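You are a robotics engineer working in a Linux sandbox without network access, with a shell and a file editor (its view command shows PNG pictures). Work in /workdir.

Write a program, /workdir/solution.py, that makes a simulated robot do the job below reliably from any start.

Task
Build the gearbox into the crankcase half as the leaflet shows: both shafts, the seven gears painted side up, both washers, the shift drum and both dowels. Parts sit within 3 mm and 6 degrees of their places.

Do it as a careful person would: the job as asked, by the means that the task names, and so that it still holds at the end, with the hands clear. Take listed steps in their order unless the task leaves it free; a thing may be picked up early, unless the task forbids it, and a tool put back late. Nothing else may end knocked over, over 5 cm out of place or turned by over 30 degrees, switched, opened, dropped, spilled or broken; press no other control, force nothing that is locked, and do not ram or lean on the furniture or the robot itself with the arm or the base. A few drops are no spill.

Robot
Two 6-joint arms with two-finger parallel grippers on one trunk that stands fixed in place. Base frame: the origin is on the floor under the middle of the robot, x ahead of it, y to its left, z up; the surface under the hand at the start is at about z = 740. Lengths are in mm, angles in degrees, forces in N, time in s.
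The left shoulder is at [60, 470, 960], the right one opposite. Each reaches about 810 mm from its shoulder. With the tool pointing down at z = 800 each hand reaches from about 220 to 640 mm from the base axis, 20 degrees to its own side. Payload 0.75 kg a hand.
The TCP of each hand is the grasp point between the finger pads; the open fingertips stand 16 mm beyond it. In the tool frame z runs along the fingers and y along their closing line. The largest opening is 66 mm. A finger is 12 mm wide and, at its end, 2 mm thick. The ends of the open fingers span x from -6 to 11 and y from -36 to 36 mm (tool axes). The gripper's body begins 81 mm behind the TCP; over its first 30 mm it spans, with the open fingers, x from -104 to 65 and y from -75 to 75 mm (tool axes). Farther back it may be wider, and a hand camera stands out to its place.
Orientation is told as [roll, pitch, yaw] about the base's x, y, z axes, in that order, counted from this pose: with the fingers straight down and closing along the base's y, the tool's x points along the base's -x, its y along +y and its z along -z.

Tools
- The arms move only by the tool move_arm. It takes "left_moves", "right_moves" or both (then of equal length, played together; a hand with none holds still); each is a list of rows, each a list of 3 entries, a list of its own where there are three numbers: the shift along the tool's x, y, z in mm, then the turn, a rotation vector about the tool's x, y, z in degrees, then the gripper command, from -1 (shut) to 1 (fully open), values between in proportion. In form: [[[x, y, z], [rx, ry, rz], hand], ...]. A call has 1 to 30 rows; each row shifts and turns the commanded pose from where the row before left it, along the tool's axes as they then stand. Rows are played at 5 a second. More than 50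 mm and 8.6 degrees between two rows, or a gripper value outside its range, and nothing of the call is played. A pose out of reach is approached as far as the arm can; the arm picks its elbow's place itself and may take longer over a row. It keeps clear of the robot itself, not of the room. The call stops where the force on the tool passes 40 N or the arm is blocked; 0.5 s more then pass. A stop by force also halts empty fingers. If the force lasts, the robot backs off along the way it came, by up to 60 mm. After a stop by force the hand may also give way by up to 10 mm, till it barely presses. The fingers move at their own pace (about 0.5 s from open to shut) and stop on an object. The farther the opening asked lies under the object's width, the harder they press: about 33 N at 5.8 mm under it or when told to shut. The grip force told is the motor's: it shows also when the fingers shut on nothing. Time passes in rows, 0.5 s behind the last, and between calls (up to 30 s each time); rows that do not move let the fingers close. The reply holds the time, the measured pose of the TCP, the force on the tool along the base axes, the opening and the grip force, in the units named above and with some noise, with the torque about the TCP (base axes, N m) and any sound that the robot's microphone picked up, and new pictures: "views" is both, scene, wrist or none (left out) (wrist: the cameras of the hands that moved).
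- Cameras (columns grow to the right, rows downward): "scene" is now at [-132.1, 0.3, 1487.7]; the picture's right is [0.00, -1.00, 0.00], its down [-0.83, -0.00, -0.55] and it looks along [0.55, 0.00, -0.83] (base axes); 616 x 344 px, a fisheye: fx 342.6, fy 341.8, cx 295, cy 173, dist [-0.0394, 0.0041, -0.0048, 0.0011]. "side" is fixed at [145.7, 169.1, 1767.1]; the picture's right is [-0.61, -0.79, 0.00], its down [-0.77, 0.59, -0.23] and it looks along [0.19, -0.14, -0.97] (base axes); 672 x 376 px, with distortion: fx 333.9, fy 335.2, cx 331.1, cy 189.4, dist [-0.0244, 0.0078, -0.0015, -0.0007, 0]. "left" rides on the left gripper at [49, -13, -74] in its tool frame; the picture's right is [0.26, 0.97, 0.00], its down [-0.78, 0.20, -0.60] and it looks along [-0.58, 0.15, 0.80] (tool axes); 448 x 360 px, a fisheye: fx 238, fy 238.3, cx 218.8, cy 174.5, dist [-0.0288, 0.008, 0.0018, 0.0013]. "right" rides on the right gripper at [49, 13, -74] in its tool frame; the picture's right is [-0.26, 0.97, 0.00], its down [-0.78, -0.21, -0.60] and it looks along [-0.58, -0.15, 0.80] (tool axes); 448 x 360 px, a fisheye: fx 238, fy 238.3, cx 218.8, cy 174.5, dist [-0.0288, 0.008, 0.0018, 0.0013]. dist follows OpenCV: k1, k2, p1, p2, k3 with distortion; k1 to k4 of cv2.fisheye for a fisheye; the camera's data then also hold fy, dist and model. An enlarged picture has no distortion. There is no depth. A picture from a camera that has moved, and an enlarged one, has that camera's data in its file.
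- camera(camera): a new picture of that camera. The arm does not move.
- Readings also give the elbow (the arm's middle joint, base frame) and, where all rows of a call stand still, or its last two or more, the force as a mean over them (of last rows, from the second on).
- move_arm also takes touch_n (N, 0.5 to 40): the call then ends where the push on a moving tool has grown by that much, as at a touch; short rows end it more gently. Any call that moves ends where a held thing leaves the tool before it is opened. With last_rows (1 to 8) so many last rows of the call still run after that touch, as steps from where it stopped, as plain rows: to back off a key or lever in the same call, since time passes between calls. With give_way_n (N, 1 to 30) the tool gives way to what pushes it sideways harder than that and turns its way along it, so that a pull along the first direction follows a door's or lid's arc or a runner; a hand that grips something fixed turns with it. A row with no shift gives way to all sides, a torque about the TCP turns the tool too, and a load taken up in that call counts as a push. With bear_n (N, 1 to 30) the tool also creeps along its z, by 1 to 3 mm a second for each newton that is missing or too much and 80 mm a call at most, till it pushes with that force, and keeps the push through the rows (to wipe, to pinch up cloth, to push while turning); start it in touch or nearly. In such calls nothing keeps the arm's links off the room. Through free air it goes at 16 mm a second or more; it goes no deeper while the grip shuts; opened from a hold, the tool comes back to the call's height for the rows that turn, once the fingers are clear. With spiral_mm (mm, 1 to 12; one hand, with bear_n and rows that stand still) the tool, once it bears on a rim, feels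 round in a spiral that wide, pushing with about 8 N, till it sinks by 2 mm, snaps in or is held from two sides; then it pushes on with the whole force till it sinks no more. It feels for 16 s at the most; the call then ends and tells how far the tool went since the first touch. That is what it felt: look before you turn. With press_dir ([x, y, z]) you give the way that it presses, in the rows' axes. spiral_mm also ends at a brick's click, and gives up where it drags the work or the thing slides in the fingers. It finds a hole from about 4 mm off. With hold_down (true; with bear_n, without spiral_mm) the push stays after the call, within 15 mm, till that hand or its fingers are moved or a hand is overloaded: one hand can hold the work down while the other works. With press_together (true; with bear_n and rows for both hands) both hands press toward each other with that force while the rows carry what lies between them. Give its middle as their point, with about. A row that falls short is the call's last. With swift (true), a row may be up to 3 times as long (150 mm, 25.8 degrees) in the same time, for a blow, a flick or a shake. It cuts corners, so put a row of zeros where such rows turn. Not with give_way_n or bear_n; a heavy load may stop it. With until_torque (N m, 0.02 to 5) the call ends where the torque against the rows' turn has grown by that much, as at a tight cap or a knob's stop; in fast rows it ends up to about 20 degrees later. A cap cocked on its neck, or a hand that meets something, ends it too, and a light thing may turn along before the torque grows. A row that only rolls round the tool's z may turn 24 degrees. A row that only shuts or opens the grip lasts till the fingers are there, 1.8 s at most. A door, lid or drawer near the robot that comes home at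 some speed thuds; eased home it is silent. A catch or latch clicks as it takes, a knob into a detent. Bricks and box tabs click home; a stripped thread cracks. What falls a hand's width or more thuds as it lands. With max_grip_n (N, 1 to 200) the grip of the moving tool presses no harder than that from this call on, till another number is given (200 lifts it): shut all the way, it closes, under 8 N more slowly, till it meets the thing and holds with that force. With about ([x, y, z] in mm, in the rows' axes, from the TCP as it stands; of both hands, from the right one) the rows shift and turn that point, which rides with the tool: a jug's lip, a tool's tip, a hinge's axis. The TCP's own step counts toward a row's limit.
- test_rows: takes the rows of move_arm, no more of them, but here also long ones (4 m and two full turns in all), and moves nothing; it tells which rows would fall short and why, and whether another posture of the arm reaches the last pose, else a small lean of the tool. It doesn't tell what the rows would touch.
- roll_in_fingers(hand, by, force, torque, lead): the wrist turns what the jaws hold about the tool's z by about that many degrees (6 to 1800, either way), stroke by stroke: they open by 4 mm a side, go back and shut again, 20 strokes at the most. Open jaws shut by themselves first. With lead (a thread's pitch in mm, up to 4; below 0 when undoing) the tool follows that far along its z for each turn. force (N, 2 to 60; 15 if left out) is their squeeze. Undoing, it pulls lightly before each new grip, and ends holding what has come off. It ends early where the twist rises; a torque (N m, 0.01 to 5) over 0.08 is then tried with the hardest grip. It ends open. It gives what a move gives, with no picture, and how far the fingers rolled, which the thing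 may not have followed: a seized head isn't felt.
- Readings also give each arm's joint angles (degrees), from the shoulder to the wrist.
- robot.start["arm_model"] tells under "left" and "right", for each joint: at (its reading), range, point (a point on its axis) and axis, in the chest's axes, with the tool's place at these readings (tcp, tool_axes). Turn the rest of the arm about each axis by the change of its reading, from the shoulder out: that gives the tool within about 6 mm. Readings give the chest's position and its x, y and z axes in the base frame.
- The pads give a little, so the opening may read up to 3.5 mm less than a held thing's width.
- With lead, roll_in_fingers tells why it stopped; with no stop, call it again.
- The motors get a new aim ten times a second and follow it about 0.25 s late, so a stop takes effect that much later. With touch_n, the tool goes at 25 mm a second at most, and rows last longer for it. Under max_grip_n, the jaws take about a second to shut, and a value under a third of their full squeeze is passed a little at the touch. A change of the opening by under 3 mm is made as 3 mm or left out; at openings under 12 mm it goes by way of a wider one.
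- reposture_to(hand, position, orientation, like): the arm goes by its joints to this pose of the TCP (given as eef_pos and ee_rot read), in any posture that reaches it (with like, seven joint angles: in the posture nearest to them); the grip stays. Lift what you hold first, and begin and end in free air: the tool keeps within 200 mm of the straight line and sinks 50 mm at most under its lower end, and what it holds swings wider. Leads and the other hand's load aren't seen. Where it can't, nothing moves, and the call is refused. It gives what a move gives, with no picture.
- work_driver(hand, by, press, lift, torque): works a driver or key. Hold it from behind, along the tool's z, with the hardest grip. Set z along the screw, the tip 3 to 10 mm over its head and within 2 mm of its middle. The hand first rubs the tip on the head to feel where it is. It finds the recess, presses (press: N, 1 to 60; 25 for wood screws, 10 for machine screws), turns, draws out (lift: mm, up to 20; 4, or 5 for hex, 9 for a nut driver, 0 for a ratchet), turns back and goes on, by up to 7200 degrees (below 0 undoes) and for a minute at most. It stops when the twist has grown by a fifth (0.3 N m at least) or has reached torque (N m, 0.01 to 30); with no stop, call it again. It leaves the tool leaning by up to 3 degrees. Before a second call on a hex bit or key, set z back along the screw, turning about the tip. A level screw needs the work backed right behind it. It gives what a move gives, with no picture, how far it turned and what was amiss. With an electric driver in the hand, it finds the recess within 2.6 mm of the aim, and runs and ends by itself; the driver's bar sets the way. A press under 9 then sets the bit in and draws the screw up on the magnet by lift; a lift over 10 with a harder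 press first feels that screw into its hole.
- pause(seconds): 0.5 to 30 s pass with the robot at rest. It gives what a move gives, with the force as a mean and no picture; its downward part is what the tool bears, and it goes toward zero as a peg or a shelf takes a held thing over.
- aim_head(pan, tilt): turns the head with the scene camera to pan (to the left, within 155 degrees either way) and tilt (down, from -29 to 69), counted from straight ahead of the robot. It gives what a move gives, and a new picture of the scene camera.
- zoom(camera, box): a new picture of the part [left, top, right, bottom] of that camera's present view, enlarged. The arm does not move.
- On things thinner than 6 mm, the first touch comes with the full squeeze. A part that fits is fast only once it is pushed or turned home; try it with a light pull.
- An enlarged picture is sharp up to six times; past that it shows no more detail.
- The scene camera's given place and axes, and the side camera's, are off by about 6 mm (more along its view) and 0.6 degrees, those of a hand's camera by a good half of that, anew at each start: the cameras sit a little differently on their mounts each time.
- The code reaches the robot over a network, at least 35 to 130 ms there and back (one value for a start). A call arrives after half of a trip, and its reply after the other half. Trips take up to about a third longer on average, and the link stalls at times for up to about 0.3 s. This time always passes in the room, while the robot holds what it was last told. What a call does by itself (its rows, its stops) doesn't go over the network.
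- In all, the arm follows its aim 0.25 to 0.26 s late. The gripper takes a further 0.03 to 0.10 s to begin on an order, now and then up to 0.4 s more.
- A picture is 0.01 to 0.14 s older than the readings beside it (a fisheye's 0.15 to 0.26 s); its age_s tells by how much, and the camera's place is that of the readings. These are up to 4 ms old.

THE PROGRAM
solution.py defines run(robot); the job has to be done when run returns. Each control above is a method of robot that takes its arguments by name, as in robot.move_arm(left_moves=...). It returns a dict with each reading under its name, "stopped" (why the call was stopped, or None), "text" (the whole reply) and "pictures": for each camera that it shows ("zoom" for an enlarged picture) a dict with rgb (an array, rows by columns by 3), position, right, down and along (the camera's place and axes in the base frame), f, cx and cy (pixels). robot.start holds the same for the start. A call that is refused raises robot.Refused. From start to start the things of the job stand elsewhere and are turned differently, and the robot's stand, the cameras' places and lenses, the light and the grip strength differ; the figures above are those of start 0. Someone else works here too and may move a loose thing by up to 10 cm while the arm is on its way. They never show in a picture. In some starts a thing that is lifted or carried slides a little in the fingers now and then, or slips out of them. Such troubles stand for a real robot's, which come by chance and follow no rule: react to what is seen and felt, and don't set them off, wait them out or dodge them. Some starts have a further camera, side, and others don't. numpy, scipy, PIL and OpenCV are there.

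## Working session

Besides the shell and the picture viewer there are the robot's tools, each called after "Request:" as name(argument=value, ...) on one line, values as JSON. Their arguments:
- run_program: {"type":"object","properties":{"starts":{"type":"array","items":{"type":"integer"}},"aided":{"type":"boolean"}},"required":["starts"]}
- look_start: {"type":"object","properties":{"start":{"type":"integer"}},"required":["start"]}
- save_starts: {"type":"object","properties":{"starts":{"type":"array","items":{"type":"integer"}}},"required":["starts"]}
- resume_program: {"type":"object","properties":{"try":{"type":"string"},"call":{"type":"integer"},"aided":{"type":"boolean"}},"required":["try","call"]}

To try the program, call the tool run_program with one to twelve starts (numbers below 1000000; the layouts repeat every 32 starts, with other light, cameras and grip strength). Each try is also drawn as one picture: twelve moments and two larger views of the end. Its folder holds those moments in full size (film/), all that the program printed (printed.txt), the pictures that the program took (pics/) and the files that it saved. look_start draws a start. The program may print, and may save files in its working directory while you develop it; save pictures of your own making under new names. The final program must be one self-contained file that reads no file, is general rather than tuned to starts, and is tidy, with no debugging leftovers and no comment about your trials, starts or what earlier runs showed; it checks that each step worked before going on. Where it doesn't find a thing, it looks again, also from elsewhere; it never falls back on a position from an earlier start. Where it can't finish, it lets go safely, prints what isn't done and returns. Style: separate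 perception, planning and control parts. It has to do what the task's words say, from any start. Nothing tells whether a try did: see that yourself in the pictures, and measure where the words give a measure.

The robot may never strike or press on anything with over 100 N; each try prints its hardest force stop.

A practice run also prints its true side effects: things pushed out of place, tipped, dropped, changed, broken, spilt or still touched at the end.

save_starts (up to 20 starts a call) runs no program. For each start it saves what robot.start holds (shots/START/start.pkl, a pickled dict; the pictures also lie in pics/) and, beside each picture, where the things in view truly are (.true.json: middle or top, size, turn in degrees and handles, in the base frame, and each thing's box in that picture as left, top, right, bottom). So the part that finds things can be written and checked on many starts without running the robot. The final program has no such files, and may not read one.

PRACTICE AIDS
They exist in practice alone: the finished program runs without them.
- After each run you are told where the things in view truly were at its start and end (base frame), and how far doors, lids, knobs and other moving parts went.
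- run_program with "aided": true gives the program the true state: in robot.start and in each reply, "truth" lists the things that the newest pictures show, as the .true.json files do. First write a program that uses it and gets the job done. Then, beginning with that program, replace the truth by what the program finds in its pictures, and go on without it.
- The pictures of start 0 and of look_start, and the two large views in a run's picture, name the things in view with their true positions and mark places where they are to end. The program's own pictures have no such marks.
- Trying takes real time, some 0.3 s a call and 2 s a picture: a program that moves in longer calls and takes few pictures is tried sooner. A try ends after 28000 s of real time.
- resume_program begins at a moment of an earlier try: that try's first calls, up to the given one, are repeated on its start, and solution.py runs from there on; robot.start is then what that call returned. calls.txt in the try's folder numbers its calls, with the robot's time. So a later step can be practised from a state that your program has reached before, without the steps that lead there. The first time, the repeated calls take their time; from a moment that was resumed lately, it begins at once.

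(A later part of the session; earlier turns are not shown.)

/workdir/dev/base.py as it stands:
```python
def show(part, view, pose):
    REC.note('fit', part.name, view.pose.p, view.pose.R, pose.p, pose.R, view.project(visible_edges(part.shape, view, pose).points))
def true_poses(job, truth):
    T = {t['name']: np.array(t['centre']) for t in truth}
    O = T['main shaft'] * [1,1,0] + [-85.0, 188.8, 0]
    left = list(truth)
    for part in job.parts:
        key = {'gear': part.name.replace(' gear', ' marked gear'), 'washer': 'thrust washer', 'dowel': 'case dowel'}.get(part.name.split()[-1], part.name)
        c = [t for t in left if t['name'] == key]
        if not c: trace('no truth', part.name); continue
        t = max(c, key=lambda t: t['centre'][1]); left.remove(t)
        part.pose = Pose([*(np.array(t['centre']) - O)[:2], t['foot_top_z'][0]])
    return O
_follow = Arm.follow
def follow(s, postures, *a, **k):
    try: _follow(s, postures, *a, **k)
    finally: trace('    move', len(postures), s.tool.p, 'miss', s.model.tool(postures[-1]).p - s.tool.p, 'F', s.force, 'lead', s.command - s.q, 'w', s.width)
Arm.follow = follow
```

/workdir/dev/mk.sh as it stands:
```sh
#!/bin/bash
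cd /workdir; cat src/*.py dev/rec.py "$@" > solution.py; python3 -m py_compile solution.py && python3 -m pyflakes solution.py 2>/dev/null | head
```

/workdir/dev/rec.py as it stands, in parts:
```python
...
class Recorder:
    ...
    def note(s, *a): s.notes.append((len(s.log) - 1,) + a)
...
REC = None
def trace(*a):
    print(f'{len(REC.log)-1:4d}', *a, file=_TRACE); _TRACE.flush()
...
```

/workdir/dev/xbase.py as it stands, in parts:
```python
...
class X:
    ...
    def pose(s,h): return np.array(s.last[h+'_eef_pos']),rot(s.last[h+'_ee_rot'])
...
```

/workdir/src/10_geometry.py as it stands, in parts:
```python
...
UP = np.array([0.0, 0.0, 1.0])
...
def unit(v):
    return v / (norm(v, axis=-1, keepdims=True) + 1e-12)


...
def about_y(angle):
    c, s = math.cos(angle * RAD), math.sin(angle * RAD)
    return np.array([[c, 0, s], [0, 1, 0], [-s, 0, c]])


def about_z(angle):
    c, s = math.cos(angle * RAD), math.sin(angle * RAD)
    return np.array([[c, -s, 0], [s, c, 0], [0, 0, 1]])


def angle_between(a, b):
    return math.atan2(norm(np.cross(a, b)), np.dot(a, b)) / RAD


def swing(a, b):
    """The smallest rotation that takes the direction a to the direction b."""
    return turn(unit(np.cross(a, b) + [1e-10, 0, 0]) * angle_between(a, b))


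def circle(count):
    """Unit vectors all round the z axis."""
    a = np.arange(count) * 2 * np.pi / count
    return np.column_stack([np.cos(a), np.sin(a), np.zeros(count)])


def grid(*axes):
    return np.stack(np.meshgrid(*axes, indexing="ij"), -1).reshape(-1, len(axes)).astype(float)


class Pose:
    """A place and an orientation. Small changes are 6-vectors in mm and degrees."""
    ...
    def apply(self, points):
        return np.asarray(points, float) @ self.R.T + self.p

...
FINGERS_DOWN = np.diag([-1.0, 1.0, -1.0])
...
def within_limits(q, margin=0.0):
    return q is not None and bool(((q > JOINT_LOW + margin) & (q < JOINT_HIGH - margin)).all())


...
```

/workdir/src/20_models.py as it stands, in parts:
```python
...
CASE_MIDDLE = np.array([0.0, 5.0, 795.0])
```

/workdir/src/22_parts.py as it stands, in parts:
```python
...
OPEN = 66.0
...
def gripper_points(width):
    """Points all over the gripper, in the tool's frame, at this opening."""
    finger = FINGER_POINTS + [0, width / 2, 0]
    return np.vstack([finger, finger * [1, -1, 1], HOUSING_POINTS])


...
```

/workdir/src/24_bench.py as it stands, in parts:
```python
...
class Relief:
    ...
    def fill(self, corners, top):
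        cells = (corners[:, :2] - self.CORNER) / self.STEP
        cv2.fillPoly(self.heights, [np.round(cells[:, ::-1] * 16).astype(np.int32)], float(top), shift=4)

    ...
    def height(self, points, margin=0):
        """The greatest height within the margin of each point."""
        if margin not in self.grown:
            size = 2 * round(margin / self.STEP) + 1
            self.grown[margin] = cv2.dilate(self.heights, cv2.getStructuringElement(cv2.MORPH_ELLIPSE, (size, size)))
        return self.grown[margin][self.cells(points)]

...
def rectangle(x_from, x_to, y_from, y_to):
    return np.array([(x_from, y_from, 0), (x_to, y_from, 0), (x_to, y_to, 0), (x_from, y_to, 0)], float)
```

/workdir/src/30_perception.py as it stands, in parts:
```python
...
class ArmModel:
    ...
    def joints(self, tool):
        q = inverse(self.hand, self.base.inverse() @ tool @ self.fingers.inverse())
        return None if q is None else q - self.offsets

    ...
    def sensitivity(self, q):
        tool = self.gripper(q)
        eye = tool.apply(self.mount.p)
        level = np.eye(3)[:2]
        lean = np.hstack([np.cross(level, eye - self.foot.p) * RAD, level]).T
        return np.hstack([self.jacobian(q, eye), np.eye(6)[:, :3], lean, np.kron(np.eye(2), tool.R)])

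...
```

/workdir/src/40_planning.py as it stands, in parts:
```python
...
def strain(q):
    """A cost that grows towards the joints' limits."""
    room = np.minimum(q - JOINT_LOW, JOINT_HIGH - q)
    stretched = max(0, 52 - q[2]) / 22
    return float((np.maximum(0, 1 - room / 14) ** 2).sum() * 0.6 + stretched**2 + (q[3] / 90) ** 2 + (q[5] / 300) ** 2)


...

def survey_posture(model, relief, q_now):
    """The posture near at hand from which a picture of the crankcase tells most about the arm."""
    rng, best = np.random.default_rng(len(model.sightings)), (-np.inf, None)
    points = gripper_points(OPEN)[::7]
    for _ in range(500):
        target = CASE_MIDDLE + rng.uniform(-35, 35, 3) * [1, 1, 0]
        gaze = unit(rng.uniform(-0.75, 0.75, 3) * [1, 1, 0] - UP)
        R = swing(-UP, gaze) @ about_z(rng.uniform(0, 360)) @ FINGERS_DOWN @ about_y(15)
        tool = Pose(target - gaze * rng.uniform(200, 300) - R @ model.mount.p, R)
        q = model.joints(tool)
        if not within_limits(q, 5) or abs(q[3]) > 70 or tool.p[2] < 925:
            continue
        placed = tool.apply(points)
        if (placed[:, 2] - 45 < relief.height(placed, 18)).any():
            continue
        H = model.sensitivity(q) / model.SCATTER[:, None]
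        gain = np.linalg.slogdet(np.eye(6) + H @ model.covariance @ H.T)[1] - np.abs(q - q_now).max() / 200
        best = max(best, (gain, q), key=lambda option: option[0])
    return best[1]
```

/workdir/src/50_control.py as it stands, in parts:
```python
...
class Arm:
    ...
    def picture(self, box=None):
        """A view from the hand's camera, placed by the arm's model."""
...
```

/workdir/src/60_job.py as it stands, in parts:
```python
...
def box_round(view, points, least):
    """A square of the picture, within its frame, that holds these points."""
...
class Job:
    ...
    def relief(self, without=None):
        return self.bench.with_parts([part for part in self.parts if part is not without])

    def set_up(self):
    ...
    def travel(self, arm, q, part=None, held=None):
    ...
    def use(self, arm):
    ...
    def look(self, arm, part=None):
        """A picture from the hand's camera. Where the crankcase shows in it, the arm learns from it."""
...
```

```bash
cd /workdir && python3 - <<'E'
p='src/40_planning.py'
s=open(p).read()
i=s.index('def survey_posture')
s=s[:i]+'''def viewpoints(model, relief, target, distance, seed):
    """Postures from which the hand's camera sees the target from about this far, with their slant."""
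    rng, points = np.random.default_rng(seed), gripper_points(OPEN)[::7]
    for _ in range(500):
        gaze = unit(circle(360)[rng.integers(360)] * rng.uniform(0, 1) - UP)
        R = swing(-UP, gaze) @ about_z(rng.uniform(0, 360)) @ FINGERS_DOWN @ about_y(rng.uniform(5, 20))
        tool = Pose(target - gaze * distance * rng.uniform(0.8, 1.2) - R @ model.mount.p, R)
        q = model.joints(tool)
        if within_limits(q, 5) and abs(q[3]) < 70:
            placed = tool.apply(points)
            if (placed[:, 2] - 40 > relief.height(placed, 18)).all():
                yield q, angle_between(gaze, -UP)


def survey_posture(model, relief, q_now):
    """The posture near at hand from which a picture of the crankcase tells most about the arm."""
    def gain(q):
        H = model.sensitivity(q) / model.SCATTER[:, None]
        return np.linalg.slogdet(np.eye(6) + H @ model.covariance @ H.T)[1] - np.abs(q - q_now).max() / 200

    postures = [q for q, _ in viewpoints(model, relief, CASE_MIDDLE, 260, len(model.sightings))]
    return max((q for q in postures if model.tool(q).p[2] > 925), key=gain)


def lookout(model, relief, target, distance, seed=0):
    """The best posture for a look down on the target, and its cost."""
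    options = [((slant / 20) ** 2 + strain(q), q) for q, slant in viewpoints(model, relief, target, distance, seed)]
    return min(options, key=lambda option: option[0], default=(np.inf, None))


'''
open(p,'w').write(s)
E
cat > dev/exp9.py <<'E'
LOOKOUTS = [(-140, 200), (70, 225), (135, 20), (-150, -20), (-130, -250), (110, -240)]
def main(robot):
    job = Job(robot); ALL = list(robot.start['truth']); job.set_up(); ALL += robot.truth
    REC.note('scene', job.scene.pose.p, job.scene.pose.R, job.arms['left'].model.stated_foot.p, job.arms['left'].model.stated_foot.R)
    for x in (-213, -10):
        for y in (-360, -141, 79):
            box = box_round(job.scene, grid([x, x + 205], [y, y + 219], [740, 790]), 40)
            robot.zoom(camera='scene', box=box); REC.note('tile', x, y); ALL += robot.truth
    truth = list({(t['name'], tuple(t['centre'])): t for t in ALL}.values())
    true_poses(job, truth)
    for x in range(135, 420, 5): job.bench.fill(rectangle(x, x + 6, -300, 290), min(1005, 750 + 2 * (x - 135)))
    for xy in LOOKOUTS:
        target = np.array([*xy, 745.0])
        (cost, q), arm = min(((lookout(a.model, job.relief(), target, 270), a) for a in job.arms.values()), key=lambda o: o[0][0])
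        if q is None: continue
        job.use(arm)
        cost, q = lookout(arm.model, job.relief(), target, 270)
        job.travel(arm, q); view = job.look(arm); ALL += robot.truth
        REC.note('view', xy, view.pose.p, view.pose.R, arm.tool.p, arm.tool.R, arm.width); trace('lookout', xy, cost)
        pts = target + grid([-100, 100], [-120, 120], [0]); 
        close = arm.picture(box_round(view, pts, 40)); ALL += robot.truth
        REC.note('view', xy, close.pose.p, close.pose.R, arm.tool.p, arm.tool.R, arm.width)
    truth = list({(t['name'], tuple(t['centre'])): t for t in ALL}.values())
    REC.note('truth', truth)
    O = true_poses(job, truth)
    d = [t for t in truth if t['name'] == 'shift drum'][0]
    if d['tilt'] > 5:
        target = np.array(d['centre']) - O; arm = job.arms['right']; job.use(arm)
        for seed in range(4):
            qs = list(viewpoints(arm.model, job.relief(), target, 190, seed))
            if not qs: continue
            job.travel(arm, qs[0][0]); view = job.look(arm)
            close = arm.picture(box_round(view, target + grid([-40, 40], [-40, 40], [0]), 40))
            REC.note('drum', target, close.pose.p, close.pose.R, arm.tool.p, arm.tool.R, arm.width)
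E
dev/mk.sh dev/base.py dev/exp9.py
```

```text
(no output)
```

Request:
run_program(starts=[3,4,11,12,13,14,16,17,25,26,2,10], aided=true)

```text
start 3: the program ran to its end; ended at 142 s after 69 calls; force stops 0; side effects: none; picture: runs/015_start3/film.png
truly, at the start (base frame, mm): main shaft middle [550.0, -55.0, 803.0], turned 90.0 degrees; countershaft middle [500.0, -105.0, 795.0], turned 90.0 degrees; red marked gear middle [502.0, 333.0, 748.0], turned 24.0 degrees; yellow marked gear middle [357.0, 316.0, 748.0], turned -147.0 degrees; green marked gear middle [297.0, 399.0, 748.0], turned -131.0 degrees; blue marked gear middle [428.0, 352.0, 748.0], turned 105.0 degrees; white marked gear middle [344.0, 15.0, 748.0], turned 175.0 degrees; orange marked gear middle [273.0, 303.0, 748.0], turned -88.0 degrees; purple marked gear middle [308.0, 241.0, 748.0], turned 16.0 degrees; thrust washer middle [335.0, -53.0, 748.0], turned 100.0 degrees; case dowel middle [271.0, -20.0, 750.0], turned 27.0 degrees; thrust washer middle [283.0, -99.0, 741.0], turned 96.0 degrees; shift drum middle [302.0, 113.0, 785.0], turned -6.0 degrees; yellow bullet plug middle [374.0, -236.0, 746.0], turned 0.0 degrees; red bullet plug middle [302.0, -236.0, 746.0], turned 0.0 degrees; white bullet plug middle [338.0, -266.0, 746.0], turned 0.0 degrees
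truly, at the end (base frame, mm): main shaft middle [550.0, -55.0, 803.0], turned 90.0 degrees; countershaft middle [500.0, -105.0, 795.0], turned 90.0 degrees; red marked gear middle [502.0, 333.0, 748.0], turned 24.0 degrees; yellow marked gear middle [357.0, 316.0, 748.0], turned -147.0 degrees; green marked gear middle [297.0, 399.0, 748.0], turned -131.0 degrees; blue marked gear middle [428.0, 352.0, 748.0], turned 105.0 degrees; white marked gear middle [344.0, 15.0, 748.0], turned 175.0 degrees; orange marked gear middle [273.0, 303.0, 748.0], turned -88.0 degrees; purple marked gear middle [308.0, 241.0, 748.0], turned 16.0 degrees; thrust washer middle [335.0, -53.0, 748.0], turned 100.0 degrees; case dowel middle [271.0, -20.0, 750.0], turned 27.0 degrees; thrust washer middle [283.0, -99.0, 741.0], turned 96.0 degrees; case dowel middle [585.0, 165.0, 750.0], turned 73.0 degrees; shift drum middle [302.0, 113.0, 785.0], turned -6.0 degrees; yellow bullet plug middle [374.0, -236.0, 746.0], turned 0.0 degrees; green bullet plug middle [410.0, -286.0, 746.0], turned 0.0 degrees
calls 70 real 143 cpu 15

start 4: the program ran to its end; ended at 165 s after 83 calls; force stops 0; side effects: none; picture: runs/015_start4/film.png
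truly, at the start (base frame, mm): main shaft middle [550.0, -255.0, 803.0], turned 90.0 degrees; countershaft middle [500.0, -305.0, 795.0], turned 90.0 degrees; red marked gear middle [540.0, 184.0, 748.0], turned 92.0 degrees; yellow marked gear middle [443.0, 181.0, 748.0], turned -5.0 degrees; green marked gear middle [453.0, 110.0, 748.0], turned -7.0 degrees; blue marked gear middle [372.0, 179.0, 748.0], turned 22.0 degrees; white marked gear middle [342.0, -27.0, 748.0], turned 21.0 degrees; orange marked gear middle [285.0, 190.0, 748.0], turned 95.0 degrees; purple marked gear middle [278.0, -4.0, 748.0], turned 115.0 degrees; thrust washer middle [321.0, -142.0, 741.0], turned 110.0 degrees; case dowel middle [398.0, 114.0, 750.0], turned 20.0 degrees; thrust washer middle [308.0, -342.0, 741.0], turned 100.0 degrees; case dowel middle [557.0, -338.0, 750.0], turned -97.0 degrees; shift drum middle [396.0, -245.0, 767.0], turned 0.0 degrees; yellow bullet plug middle [374.0, -436.0, 746.0], turned 0.0 degrees; red bullet plug middle [302.0, -436.0, 746.0], turned 0.0 degrees
truly, at the end (base frame, mm): main shaft middle [550.0, -255.0, 803.0], turned 90.0 degrees; countershaft middle [500.0, -305.0, 795.0], turned 90.0 degrees; red marked gear middle [540.0, 184.0, 748.0], turned 92.0 degrees; yellow marked gear middle [443.0, 181.0, 748.0], turned -5.0 degrees; green marked gear middle [453.0, 110.0, 748.0], turned -7.0 degrees; blue marked gear middle [372.0, 179.0, 748.0], turned 22.0 degrees; white marked gear middle [342.0, -27.0, 748.0], turned 21.0 degrees; orange marked gear middle [285.0, 190.0, 748.0], turned 95.0 degrees; purple marked gear middle [278.0, -4.0, 748.0], turned 115.0 degrees; thrust washer middle [321.0, -142.0, 741.0], turned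 110.0 degrees; case dowel middle [398.0, 114.0, 750.0], turned 20.0 degrees; thrust washer middle [308.0, -342.0, 741.0], turned 100.0 degrees; case dowel middle [557.0, -338.0, 750.0], turned -97.0 degrees; shift drum middle [396.0, -245.0, 767.0], turned 0.0 degrees; red bullet plug middle [302.0, -436.0, 746.0], turned 0.0 degrees; yellow bullet plug middle [374.0, -436.0, 746.0], turned 0.0 degrees
calls 84 real 145 cpu 15

start 11: the program ran to its end; ended at 148 s after 70 calls; force stops 0; side effects: none; picture: runs/015_start11/film.png
truly, at the start (base frame, mm): main shaft middle [500.0, -305.0, 803.0], turned 90.0 degrees; countershaft middle [450.0, -355.0, 795.0], turned 90.0 degrees; red marked gear middle [516.0, 77.0, 748.0], turned -167.0 degrees; yellow marked gear middle [439.0, 111.0, 748.0], turned 98.0 degrees; green marked gear middle [335.0, 70.0, 748.0], turned 79.0 degrees; blue marked gear middle [312.0, 139.0, 748.0], turned 88.0 degrees; white marked gear middle [371.0, 128.0, 748.0], turned -80.0 degrees; orange marked gear middle [263.0, 42.0, 748.0], turned 147.0 degrees; purple marked gear middle [284.0, -209.0, 748.0], turned 83.0 degrees; thrust washer middle [284.0, -278.0, 741.0], turned 98.0 degrees; thrust washer middle [264.0, -356.0, 746.0], turned 86.0 degrees; case dowel middle [545.0, -112.0, 750.0], turned 178.0 degrees; shift drum middle [302.0, -68.0, 785.0], turned 124.0 degrees; gearbox leaflet middle [694.0, -61.0, 873.0], turned -83.0 degrees; yellow bullet plug middle [324.0, -486.0, 746.0], turned 0.0 degrees; red bullet plug middle [252.0, -486.0, 746.0], turned 0.0 degrees
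truly, at the end (base frame, mm): main shaft middle [500.0, -305.0, 803.0], turned 90.0 degrees; countershaft middle [450.0, -355.0, 795.0], turned 90.0 degrees; red marked gear middle [516.0, 77.0, 748.0], turned -167.0 degrees; yellow marked gear middle [439.0, 111.0, 748.0], turned 98.0 degrees; green marked gear middle [335.0, 70.0, 748.0], turned 79.0 degrees; blue marked gear middle [312.0, 139.0, 748.0], turned 88.0 degrees; white marked gear middle [371.0, 128.0, 748.0], turned -80.0 degrees; orange marked gear middle [263.0, 42.0, 748.0], turned 147.0 degrees; purple marked gear middle [284.0, -209.0, 748.0], turned 83.0 degrees; thrust washer middle [284.0, -278.0, 741.0], turned 98.0 degrees; case dowel middle [540.0, -74.0, 750.0], turned -2.0 degrees; thrust washer middle [264.0, -356.0, 746.0], turned 86.0 degrees; case dowel middle [545.0, -112.0, 750.0], turned 178.0 degrees; shift drum middle [302.0, -68.0, 785.0], turned 124.0 degrees; gearbox leaflet middle [694.0, -61.0, 873.0], turned -83.0 degrees; yellow bullet plug middle [324.0, -486.0, 746.0], turned 0.0 degrees
calls 71 real 141 cpu 15

start 12: the program ran to its end; ended at 159 s after 80 calls; force stops 0; side effects: none; picture: runs/015_start12/film.png
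truly, at the start (base frame, mm): main shaft middle [550.0, -155.0, 803.0], turned 90.0 degrees; countershaft middle [500.0, -205.0, 795.0], turned 90.0 degrees; red marked gear middle [559.0, 273.0, 748.0], turned -91.0 degrees; yellow marked gear middle [469.0, 288.0, 748.0], turned 89.0 degrees; green marked gear middle [416.0, 222.0, 748.0], turned 91.0 degrees; blue marked gear middle [304.0, 135.0, 748.0], turned -133.0 degrees; white marked gear middle [363.0, 228.0, 748.0], turned 79.0 degrees; orange marked gear middle [279.0, 201.0, 748.0], turned 122.0 degrees; purple marked gear middle [312.0, 1.0, 748.0], turned -77.0 degrees; thrust washer middle [320.0, -130.0, 741.0], turned 84.0 degrees; case dowel middle [601.0, -239.0, 750.0], turned 24.0 degrees; thrust washer middle [384.0, -270.0, 741.0], turned 100.0 degrees; case dowel middle [337.0, -85.0, 750.0], turned -153.0 degrees; shift drum middle [613.0, -72.0, 757.0], turned -97.0 degrees; gearbox leaflet middle [749.0, 39.0, 873.0], turned -81.0 degrees
truly, at the end (base frame, mm): main shaft middle [550.0, -155.0, 803.0], turned 90.0 degrees; countershaft middle [500.0, -205.0, 795.0], turned 90.0 degrees; red marked gear middle [559.0, 273.0, 748.0], turned -91.0 degrees; yellow marked gear middle [469.0, 288.0, 748.0], turned 89.0 degrees; green marked gear middle [416.0, 222.0, 748.0], turned 91.0 degrees; blue marked gear middle [304.0, 135.0, 748.0], turned -133.0 degrees; white marked gear middle [363.0, 228.0, 748.0], turned 79.0 degrees; orange marked gear middle [279.0, 201.0, 748.0], turned 122.0 degrees; purple marked gear middle [312.0, 1.0, 748.0], turned -77.0 degrees; thrust washer middle [320.0, -130.0, 741.0], turned 84.0 degrees; case dowel middle [601.0, -239.0, 750.0], turned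 24.0 degrees; thrust washer middle [384.0, -270.0, 741.0], turned 100.0 degrees; case dowel middle [337.0, -85.0, 750.0], turned -153.0 degrees; shift drum middle [613.0, -72.0, 757.0], turned -97.0 degrees; gearbox leaflet middle [749.0, 39.0, 873.0], turned -81.0 degrees; yellow bullet plug middle [374.0, -336.0, 746.0], turned 0.0 degrees
calls 81 real 154 cpu 15

start 13: the program ran to its end; ended at 144 s after 68 calls; force stops 0; side effects: none; picture: runs/015_start13/film.png
truly, at the start (base frame, mm): main shaft middle [550.0, -155.0, 803.0], turned 90.0 degrees; countershaft middle [500.0, -205.0, 795.0], turned 90.0 degrees; red marked gear middle [551.0, 264.0, 748.0], turned 59.0 degrees; yellow marked gear middle [462.0, 293.0, 748.0], turned -174.0 degrees; green marked gear middle [331.0, 173.0, 748.0], turned 101.0 degrees; blue marked gear middle [372.0, 267.0, 748.0], turned 96.0 degrees; white marked gear middle [329.0, 86.0, 748.0], turned 37.0 degrees; orange marked gear middle [452.0, 207.0, 748.0], turned 164.0 degrees; purple marked gear middle [323.0, 25.0, 748.0], turned -95.0 degrees; thrust washer middle [297.0, -147.0, 745.0], turned 82.0 degrees; case dowel middle [302.0, -65.0, 750.0], turned -108.0 degrees; thrust washer middle [312.0, -224.0, 741.0], turned 103.0 degrees; case dowel middle [368.0, -260.0, 750.0], turned 20.0 degrees; shift drum middle [480.0, -256.0, 785.0], turned 167.0 degrees; red bullet plug middle [302.0, -336.0, 746.0], turned 0.0 degrees; yellow bullet plug middle [374.0, -336.0, 746.0], turned 0.0 degrees
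truly, at the end (base frame, mm): main shaft middle [550.0, -155.0, 803.0], turned 90.0 degrees; countershaft middle [500.0, -205.0, 795.0], turned 90.0 degrees; red marked gear middle [551.0, 264.0, 748.0], turned 59.0 degrees; yellow marked gear middle [462.0, 293.0, 748.0], turned -174.0 degrees; green marked gear middle [331.0, 173.0, 748.0], turned 101.0 degrees; blue marked gear middle [372.0, 267.0, 748.0], turned 96.0 degrees; white marked gear middle [329.0, 86.0, 748.0], turned 37.0 degrees; orange marked gear middle [452.0, 207.0, 748.0], turned 164.0 degrees; purple marked gear middle [323.0, 25.0, 748.0], turned -95.0 degrees; thrust washer middle [297.0, -147.0, 745.0], turned 82.0 degrees; case dowel middle [302.0, -65.0, 750.0], turned -108.0 degrees; thrust washer middle [312.0, -224.0, 741.0], turned 103.0 degrees; case dowel middle [368.0, -260.0, 750.0], turned 20.0 degrees; shift drum middle [480.0, -256.0, 785.0], turned 167.0 degrees; green bullet plug middle [410.0, -386.0, 746.0], turned 0.0 degrees; yellow bullet plug middle [374.0, -336.0, 746.0], turned 0.0 degrees
calls 69 real 138 cpu 14

start 14: the program ran to its end; ended at 154 s after 82 calls; force stops 0; side effects: none; picture: runs/015_start14/film.png
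truly, at the start (base frame, mm): main shaft middle [500.0, -305.0, 803.0], turned 90.0 degrees; countershaft middle [450.0, -355.0, 795.0], turned 90.0 degrees; red marked gear middle [534.0, 103.0, 748.0], turned 82.0 degrees; yellow marked gear middle [448.0, 126.0, 748.0], turned 89.0 degrees; green marked gear middle [302.0, 119.0, 748.0], turned -161.0 degrees; blue marked gear middle [240.0, 17.0, 748.0], turned -77.0 degrees; white marked gear middle [370.0, 83.0, 748.0], turned 167.0 degrees; orange marked gear middle [277.0, -133.0, 748.0], turned 42.0 degrees; purple marked gear middle [264.0, -205.0, 748.0], turned -166.0 degrees; thrust washer middle [264.0, -278.0, 741.0], turned 119.0 degrees; case dowel middle [272.0, -389.0, 750.0], turned 17.0 degrees; thrust washer middle [329.0, -421.0, 741.0], turned 96.0 degrees; case dowel middle [297.0, -42.0, 750.0], turned 80.0 degrees; shift drum middle [402.0, -256.0, 786.0], turned -159.0 degrees; yellow bullet plug middle [324.0, -486.0, 746.0], turned 0.0 degrees; green bullet plug middle [360.0, -536.0, 746.0], turned 0.0 degrees
truly, at the end (base frame, mm): main shaft middle [500.0, -305.0, 803.0], turned 90.0 degrees; countershaft middle [450.0, -355.0, 795.0], turned 90.0 degrees; red marked gear middle [534.0, 103.0, 748.0], turned 82.0 degrees; yellow marked gear middle [448.0, 126.0, 748.0], turned 89.0 degrees; green marked gear middle [302.0, 119.0, 748.0], turned -161.0 degrees; blue marked gear middle [240.0, 17.0, 748.0], turned -77.0 degrees; white marked gear middle [370.0, 83.0, 748.0], turned 167.0 degrees; orange marked gear middle [277.0, -133.0, 748.0], turned 42.0 degrees; purple marked gear middle [264.0, -205.0, 748.0], turned -166.0 degrees; thrust washer middle [264.0, -278.0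, 741.0], turned 119.0 degrees; thrust washer middle [329.0, -421.0, 741.0], turned 96.0 degrees; case dowel middle [297.0, -42.0, 750.0], turned 80.0 degrees; shift drum middle [402.0, -256.0, 786.0], turned -159.0 degrees; yellow bullet plug middle [324.0, -486.0, 746.0], turned 0.0 degrees; red bullet plug middle [252.0, -486.0, 746.0], turned 0.0 degrees; white bullet plug middle [288.0, -516.0, 746.0], turned 0.0 degrees
calls 83 real 138 cpu 15

start 16: the program ran to its end; ended at 141 s after 68 calls; force stops 0; side effects: none; picture: runs/015_start16/film.png
truly, at the start (base frame, mm): main shaft middle [550.0, -255.0, 803.0], turned 90.0 degrees; countershaft middle [500.0, -305.0, 795.0], turned 90.0 degrees; red marked gear middle [552.0, 123.0, 748.0], turned 91.0 degrees; yellow marked gear middle [440.0, 164.0, 748.0], turned 90.0 degrees; green marked gear middle [525.0, 193.0, 748.0], turned 5.0 degrees; blue marked gear middle [418.0, 99.0, 748.0], turned 1.0 degrees; white marked gear middle [295.0, 162.0, 748.0], turned -33.0 degrees; orange marked gear middle [309.0, 100.0, 748.0], turned 147.0 degrees; purple marked gear middle [322.0, -60.0, 748.0], turned 123.0 degrees; thrust washer middle [300.0, -251.0, 745.0], turned 86.0 degrees; case dowel middle [283.0, -135.0, 750.0], turned 148.0 degrees; thrust washer middle [347.0, -344.0, 741.0], turned 61.0 degrees; shift drum middle [350.0, -157.0, 785.0], turned -115.0 degrees; gearbox leaflet middle [700.0, -82.0, 873.0], turned -91.0 degrees; red bullet plug middle [302.0, -436.0, 746.0], turned 0.0 degrees; yellow bullet plug middle [374.0, -436.0, 746.0], turned 0.0 degrees
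truly, at the end (base frame, mm): main shaft middle [550.0, -255.0, 803.0], turned 90.0 degrees; countershaft middle [500.0, -305.0, 795.0], turned 90.0 degrees; red marked gear middle [552.0, 123.0, 748.0], turned 91.0 degrees; yellow marked gear middle [440.0, 164.0, 748.0], turned 90.0 degrees; green marked gear middle [525.0, 193.0, 748.0], turned 5.0 degrees; blue marked gear middle [418.0, 99.0, 748.0], turned 1.0 degrees; white marked gear middle [295.0, 162.0, 748.0], turned -33.0 degrees; orange marked gear middle [309.0, 100.0, 748.0], turned 147.0 degrees; purple marked gear middle [322.0, -60.0, 748.0], turned 123.0 degrees; thrust washer middle [300.0, -251.0, 745.0], turned 86.0 degrees; case dowel middle [283.0, -135.0, 750.0], turned 148.0 degrees; thrust washer middle [347.0, -344.0, 741.0], turned 61.0 degrees; case dowel middle [565.0, -201.0, 750.0], turned 122.0 degrees; shift drum middle [350.0, -157.0, 785.0], turned -115.0 degrees; yellow bullet plug middle [374.0, -436.0, 746.0], turned 0.0 degrees; gearbox leaflet middle [700.0, -82.0, 873.0], turned -91.0 degrees
calls 69 real 143 cpu 14

start 17: the program ran to its end; ended at 138 s after 68 calls; force stops 0; side effects: none; picture: runs/015_start17/film.png
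truly, at the start (base frame, mm): main shaft middle [550.0, -155.0, 803.0], turned 90.0 degrees; countershaft middle [500.0, -205.0, 795.0], turned 90.0 degrees; red marked gear middle [556.0, 270.0, 748.0], turned 100.0 degrees; yellow marked gear middle [467.0, 284.0, 748.0], turned 93.0 degrees; green marked gear middle [351.0, 279.0, 748.0], turned -96.0 degrees; blue marked gear middle [323.0, 142.0, 748.0], turned -26.0 degrees; white marked gear middle [292.0, 209.0, 748.0], turned 165.0 degrees; orange marked gear middle [451.0, 217.0, 748.0], turned 167.0 degrees; purple marked gear middle [326.0, -53.0, 748.0], turned 58.0 degrees; thrust washer middle [343.0, -130.0, 741.0], turned 92.0 degrees; thrust washer middle [326.0, -249.0, 741.0], turned 84.0 degrees; case dowel middle [284.0, 44.0, 750.0], turned 60.0 degrees; shift drum middle [279.0, -183.0, 785.0], turned -144.0 degrees; red bullet plug middle [302.0, -336.0, 746.0], turned 0.0 degrees; yellow bullet plug middle [374.0, -336.0, 746.0], turned 0.0 degrees; white bullet plug middle [338.0, -366.0, 746.0], turned 0.0 degrees
truly, at the end (base frame, mm): main shaft middle [550.0, -155.0, 803.0], turned 90.0 degrees; countershaft middle [500.0, -205.0, 795.0], turned 90.0 degrees; red marked gear middle [556.0, 270.0, 748.0], turned 100.0 degrees; yellow marked gear middle [467.0, 284.0, 748.0], turned 93.0 degrees; green marked gear middle [351.0, 279.0, 748.0], turned -96.0 degrees; blue marked gear middle [323.0, 142.0, 748.0], turned -26.0 degrees; white marked gear middle [292.0, 209.0, 748.0], turned 165.0 degrees; orange marked gear middle [451.0, 217.0, 748.0], turned 167.0 degrees; purple marked gear middle [326.0, -53.0, 748.0], turned 58.0 degrees; thrust washer middle [343.0, -130.0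, 741.0], turned 92.0 degrees; case dowel middle [580.0, -66.0, 750.0], turned -143.0 degrees; thrust washer middle [326.0, -249.0, 741.0], turned 84.0 degrees; case dowel middle [284.0, 44.0, 750.0], turned 60.0 degrees; shift drum middle [279.0, -183.0, 785.0], turned -144.0 degrees; green bullet plug middle [410.0, -386.0, 746.0], turned 0.0 degrees; yellow bullet plug middle [374.0, -336.0, 746.0], turned 0.0 degrees
calls 69 real 128 cpu 14

start 25: the program ran to its end; ended at 179 s after 83 calls; force stops 0; side effects: none; picture: runs/015_start25/film.png
truly, at the start (base frame, mm): main shaft middle [600.0, -255.0, 803.0], turned 90.0 degrees; countershaft middle [550.0, -305.0, 795.0], turned 90.0 degrees; red marked gear middle [603.0, 137.0, 748.0], turned 89.0 degrees; yellow marked gear middle [428.0, 125.0, 748.0], turned -50.0 degrees; green marked gear middle [368.0, -107.0, 748.0], turned -177.0 degrees; blue marked gear middle [344.0, 51.0, 748.0], turned -96.0 degrees; white marked gear middle [393.0, 221.0, 748.0], turned -73.0 degrees; orange marked gear middle [595.0, 206.0, 748.0], turned 127.0 degrees; purple marked gear middle [327.0, -29.0, 748.0], turned 74.0 degrees; thrust washer middle [349.0, -249.0, 745.0], turned 73.0 degrees; case dowel middle [403.0, -173.0, 750.0], turned 14.0 degrees; thrust washer middle [334.0, -303.0, 741.0], turned 90.0 degrees; case dowel middle [366.0, -353.0, 750.0], turned -63.0 degrees; shift drum middle [361.0, -69.0, 757.0], turned -69.0 degrees; red bullet plug middle [352.0, -436.0, 746.0], turned 0.0 degrees; yellow bullet plug middle [424.0, -436.0, 746.0], turned 0.0 degrees
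truly, at the end (base frame, mm): main shaft middle [600.0, -255.0, 803.0], turned 90.0 degrees; countershaft middle [550.0, -305.0, 795.0], turned 90.0 degrees; red marked gear middle [603.0, 137.0, 748.0], turned 89.0 degrees; yellow marked gear middle [428.0, 125.0, 748.0], turned -50.0 degrees; green marked gear middle [368.0, -107.0, 748.0], turned -177.0 degrees; blue marked gear middle [344.0, 51.0, 748.0], turned -96.0 degrees; white marked gear middle [393.0, 221.0, 748.0], turned -73.0 degrees; orange marked gear middle [595.0, 206.0, 748.0], turned 127.0 degrees; purple marked gear middle [327.0, -29.0, 748.0], turned 74.0 degrees; thrust washer middle [349.0, -249.0, 745.0], turned 73.0 degrees; case dowel middle [403.0, -173.0, 750.0], turned 14.0 degrees; thrust washer middle [334.0, -303.0, 741.0], turned 90.0 degrees; shift drum middle [361.0, -69.0, 757.0], turned -69.0 degrees
calls 84 real 157 cpu 16

start 26: the program ran to its end; ended at 157 s after 70 calls; force stops 0; side effects: none; picture: runs/015_start26/film.png
truly, at the start (base frame, mm): main shaft middle [650.0, -255.0, 803.0], turned 90.0 degrees; countershaft middle [600.0, -305.0, 795.0], turned 90.0 degrees; red marked gear middle [656.0, 157.0, 748.0], turned 96.0 degrees; yellow marked gear middle [585.0, 185.0, 748.0], turned 90.0 degrees; green marked gear middle [449.0, 173.0, 748.0], turned -163.0 degrees; blue marked gear middle [517.0, 162.0, 748.0], turned -142.0 degrees; white marked gear middle [376.0, 193.0, 748.0], turned -126.0 degrees; orange marked gear middle [419.0, 61.0, 748.0], turned 138.0 degrees; purple marked gear middle [442.0, -102.0, 748.0], turned -38.0 degrees; thrust washer middle [438.0, -210.0, 741.0], turned 99.0 degrees; case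 dowel middle [369.0, 25.0, 750.0], turned -3.0 degrees; thrust washer middle [510.0, -360.0, 741.0], turned 77.0 degrees; case dowel middle [429.0, -172.0, 750.0], turned 148.0 degrees; shift drum middle [376.0, -284.0, 785.0], turned 67.0 degrees; red bullet plug middle [402.0, -436.0, 746.0], turned 0.0 degrees; yellow bullet plug middle [474.0, -436.0, 746.0], turned 0.0 degrees
truly, at the end (base frame, mm): main shaft middle [650.0, -255.0, 803.0], turned 90.0 degrees; countershaft middle [600.0, -305.0, 795.0], turned 90.0 degrees; red marked gear middle [656.0, 157.0, 748.0], turned 96.0 degrees; yellow marked gear middle [585.0, 185.0, 748.0], turned 90.0 degrees; green marked gear middle [449.0, 173.0, 748.0], turned -163.0 degrees; blue marked gear middle [517.0, 162.0, 748.0], turned -142.0 degrees; white marked gear middle [376.0, 193.0, 748.0], turned -126.0 degrees; orange marked gear middle [419.0, 61.0, 748.0], turned 138.0 degrees; purple marked gear middle [442.0, -102.0, 748.0], turned -38.0 degrees; thrust washer middle [438.0, -210.0, 741.0], turned 99.0 degrees; case dowel middle [369.0, 25.0, 750.0], turned -3.0 degrees; thrust washer middle [510.0, -360.0, 741.0], turned 77.0 degrees; case dowel middle [429.0, -172.0, 750.0], turned 148.0 degrees; shift drum middle [376.0, -284.0, 785.0], turned 67.0 degrees; yellow bullet plug middle [474.0, -436.0, 746.0], turned 0.0 degrees; green bullet plug middle [510.0, -486.0, 746.0], turned 0.0 degrees
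calls 71 real 140 cpu 13

start 2: the program ran to its end; ended at 145 s after 69 calls; force stops 0; side effects: none; picture: runs/015_start2/film.png
truly, at the start (base frame, mm): main shaft middle [550.0, -155.0, 803.0], turned 90.0 degrees; countershaft middle [500.0, -205.0, 795.0], turned 90.0 degrees; red marked gear middle [567.0, 216.0, 748.0], turned 86.0 degrees; yellow marked gear middle [578.0, 309.0, 748.0], turned 65.0 degrees; green marked gear middle [357.0, 263.0, 748.0], turned 44.0 degrees; blue marked gear middle [431.0, 237.0, 748.0], turned 56.0 degrees; white marked gear middle [286.0, -42.0, 748.0], turned 120.0 degrees; orange marked gear middle [327.0, 113.0, 748.0], turned 90.0 degrees; purple marked gear middle [350.0, 48.0, 748.0], turned 14.0 degrees; thrust washer middle [310.0, -124.0, 741.0], turned 84.0 degrees; case dowel middle [293.0, -86.0, 750.0], turned -128.0 degrees; thrust washer middle [337.0, -196.0, 748.0], turned 87.0 degrees; case dowel middle [329.0, -254.0, 750.0], turned 175.0 degrees; shift drum middle [271.0, -283.0, 785.0], turned -89.0 degrees; red bullet plug middle [302.0, -336.0, 746.0], turned 0.0 degrees; yellow bullet plug middle [374.0, -336.0, 746.0], turned 0.0 degrees
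truly, at the end (base frame, mm): main shaft middle [550.0, -155.0, 803.0], turned 90.0 degrees; countershaft middle [500.0, -205.0, 795.0], turned 90.0 degrees; red marked gear middle [567.0, 216.0, 748.0], turned 86.0 degrees; yellow marked gear middle [578.0, 309.0, 748.0], turned 65.0 degrees; green marked gear middle [357.0, 263.0, 748.0], turned 44.0 degrees; blue marked gear middle [431.0, 237.0, 748.0], turned 56.0 degrees; white marked gear middle [286.0, -42.0, 748.0], turned 120.0 degrees; orange marked gear middle [327.0, 113.0, 748.0], turned 90.0 degrees; purple marked gear middle [350.0, 48.0, 748.0], turned 14.0 degrees; thrust washer middle [310.0, -124.0, 741.0], turned 84.0 degrees; case dowel middle [293.0, -86.0, 750.0], turned -128.0 degrees; thrust washer middle [337.0, -196.0, 748.0], turned 87.0 degrees; case dowel middle [329.0, -254.0, 750.0], turned 175.0 degrees; shift drum middle [271.0, -283.0, 785.0], turned -89.0 degrees; green bullet plug middle [410.0, -386.0, 746.0], turned 0.0 degrees; yellow bullet plug middle [374.0, -336.0, 746.0], turned 0.0 degrees
calls 70 real 130 cpu 14

start 10: the program ran to its end; ended at 136 s after 69 calls; force stops 0; side effects: none; picture: runs/015_start10/film.png
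truly, at the start (base frame, mm): main shaft middle [550.0, -255.0, 803.0], turned 90.0 degrees; countershaft middle [500.0, -305.0, 795.0], turned 90.0 degrees; red marked gear middle [594.0, 156.0, 748.0], turned 83.0 degrees; yellow marked gear middle [334.0, 90.0, 748.0], turned 137.0 degrees; green marked gear middle [306.0, -94.0, 748.0], turned 31.0 degrees; blue marked gear middle [505.0, 127.0, 748.0], turned -78.0 degrees; white marked gear middle [416.0, 184.0, 748.0], turned -180.0 degrees; orange marked gear middle [572.0, 55.0, 748.0], turned -125.0 degrees; purple marked gear middle [277.0, -226.0, 748.0], turned -73.0 degrees; thrust washer middle [337.0, -209.0, 741.0], turned 98.0 degrees; case dowel middle [295.0, -311.0, 750.0], turned 105.0 degrees; thrust washer middle [332.0, -300.0, 748.0], turned 90.0 degrees; case dowel middle [586.0, -125.0, 750.0], turned 141.0 degrees; shift drum middle [367.0, -362.0, 785.0], turned -67.0 degrees; red bullet plug middle [302.0, -436.0, 746.0], turned 0.0 degrees; yellow bullet plug middle [374.0, -436.0, 746.0], turned 0.0 degrees
truly, at the end (base frame, mm): main shaft middle [550.0, -255.0, 803.0], turned 90.0 degrees; countershaft middle [500.0, -305.0, 795.0], turned 90.0 degrees; red marked gear middle [594.0, 156.0, 748.0], turned 83.0 degrees; yellow marked gear middle [334.0, 90.0, 748.0], turned 137.0 degrees; green marked gear middle [306.0, -94.0, 748.0], turned 31.0 degrees; blue marked gear middle [505.0, 127.0, 748.0], turned -78.0 degrees; white marked gear middle [416.0, 184.0, 748.0], turned -180.0 degrees; orange marked gear middle [572.0, 55.0, 748.0], turned -125.0 degrees; purple marked gear middle [277.0, -226.0, 748.0], turned -73.0 degrees; thrust washer middle [337.0, -209.0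, 741.0], turned 98.0 degrees; case dowel middle [295.0, -311.0, 750.0], turned 105.0 degrees; thrust washer middle [332.0, -300.0, 748.0], turned 90.0 degrees; case dowel middle [586.0, -125.0, 750.0], turned 141.0 degrees; shift drum middle [367.0, -362.0, 785.0], turned -67.0 degrees; green bullet plug middle [410.0, -486.0, 746.0], turned 0.0 degrees; yellow bullet plug middle [374.0, -436.0, 746.0], turned 0.0 degrees
calls 70 real 135 cpu 14
```

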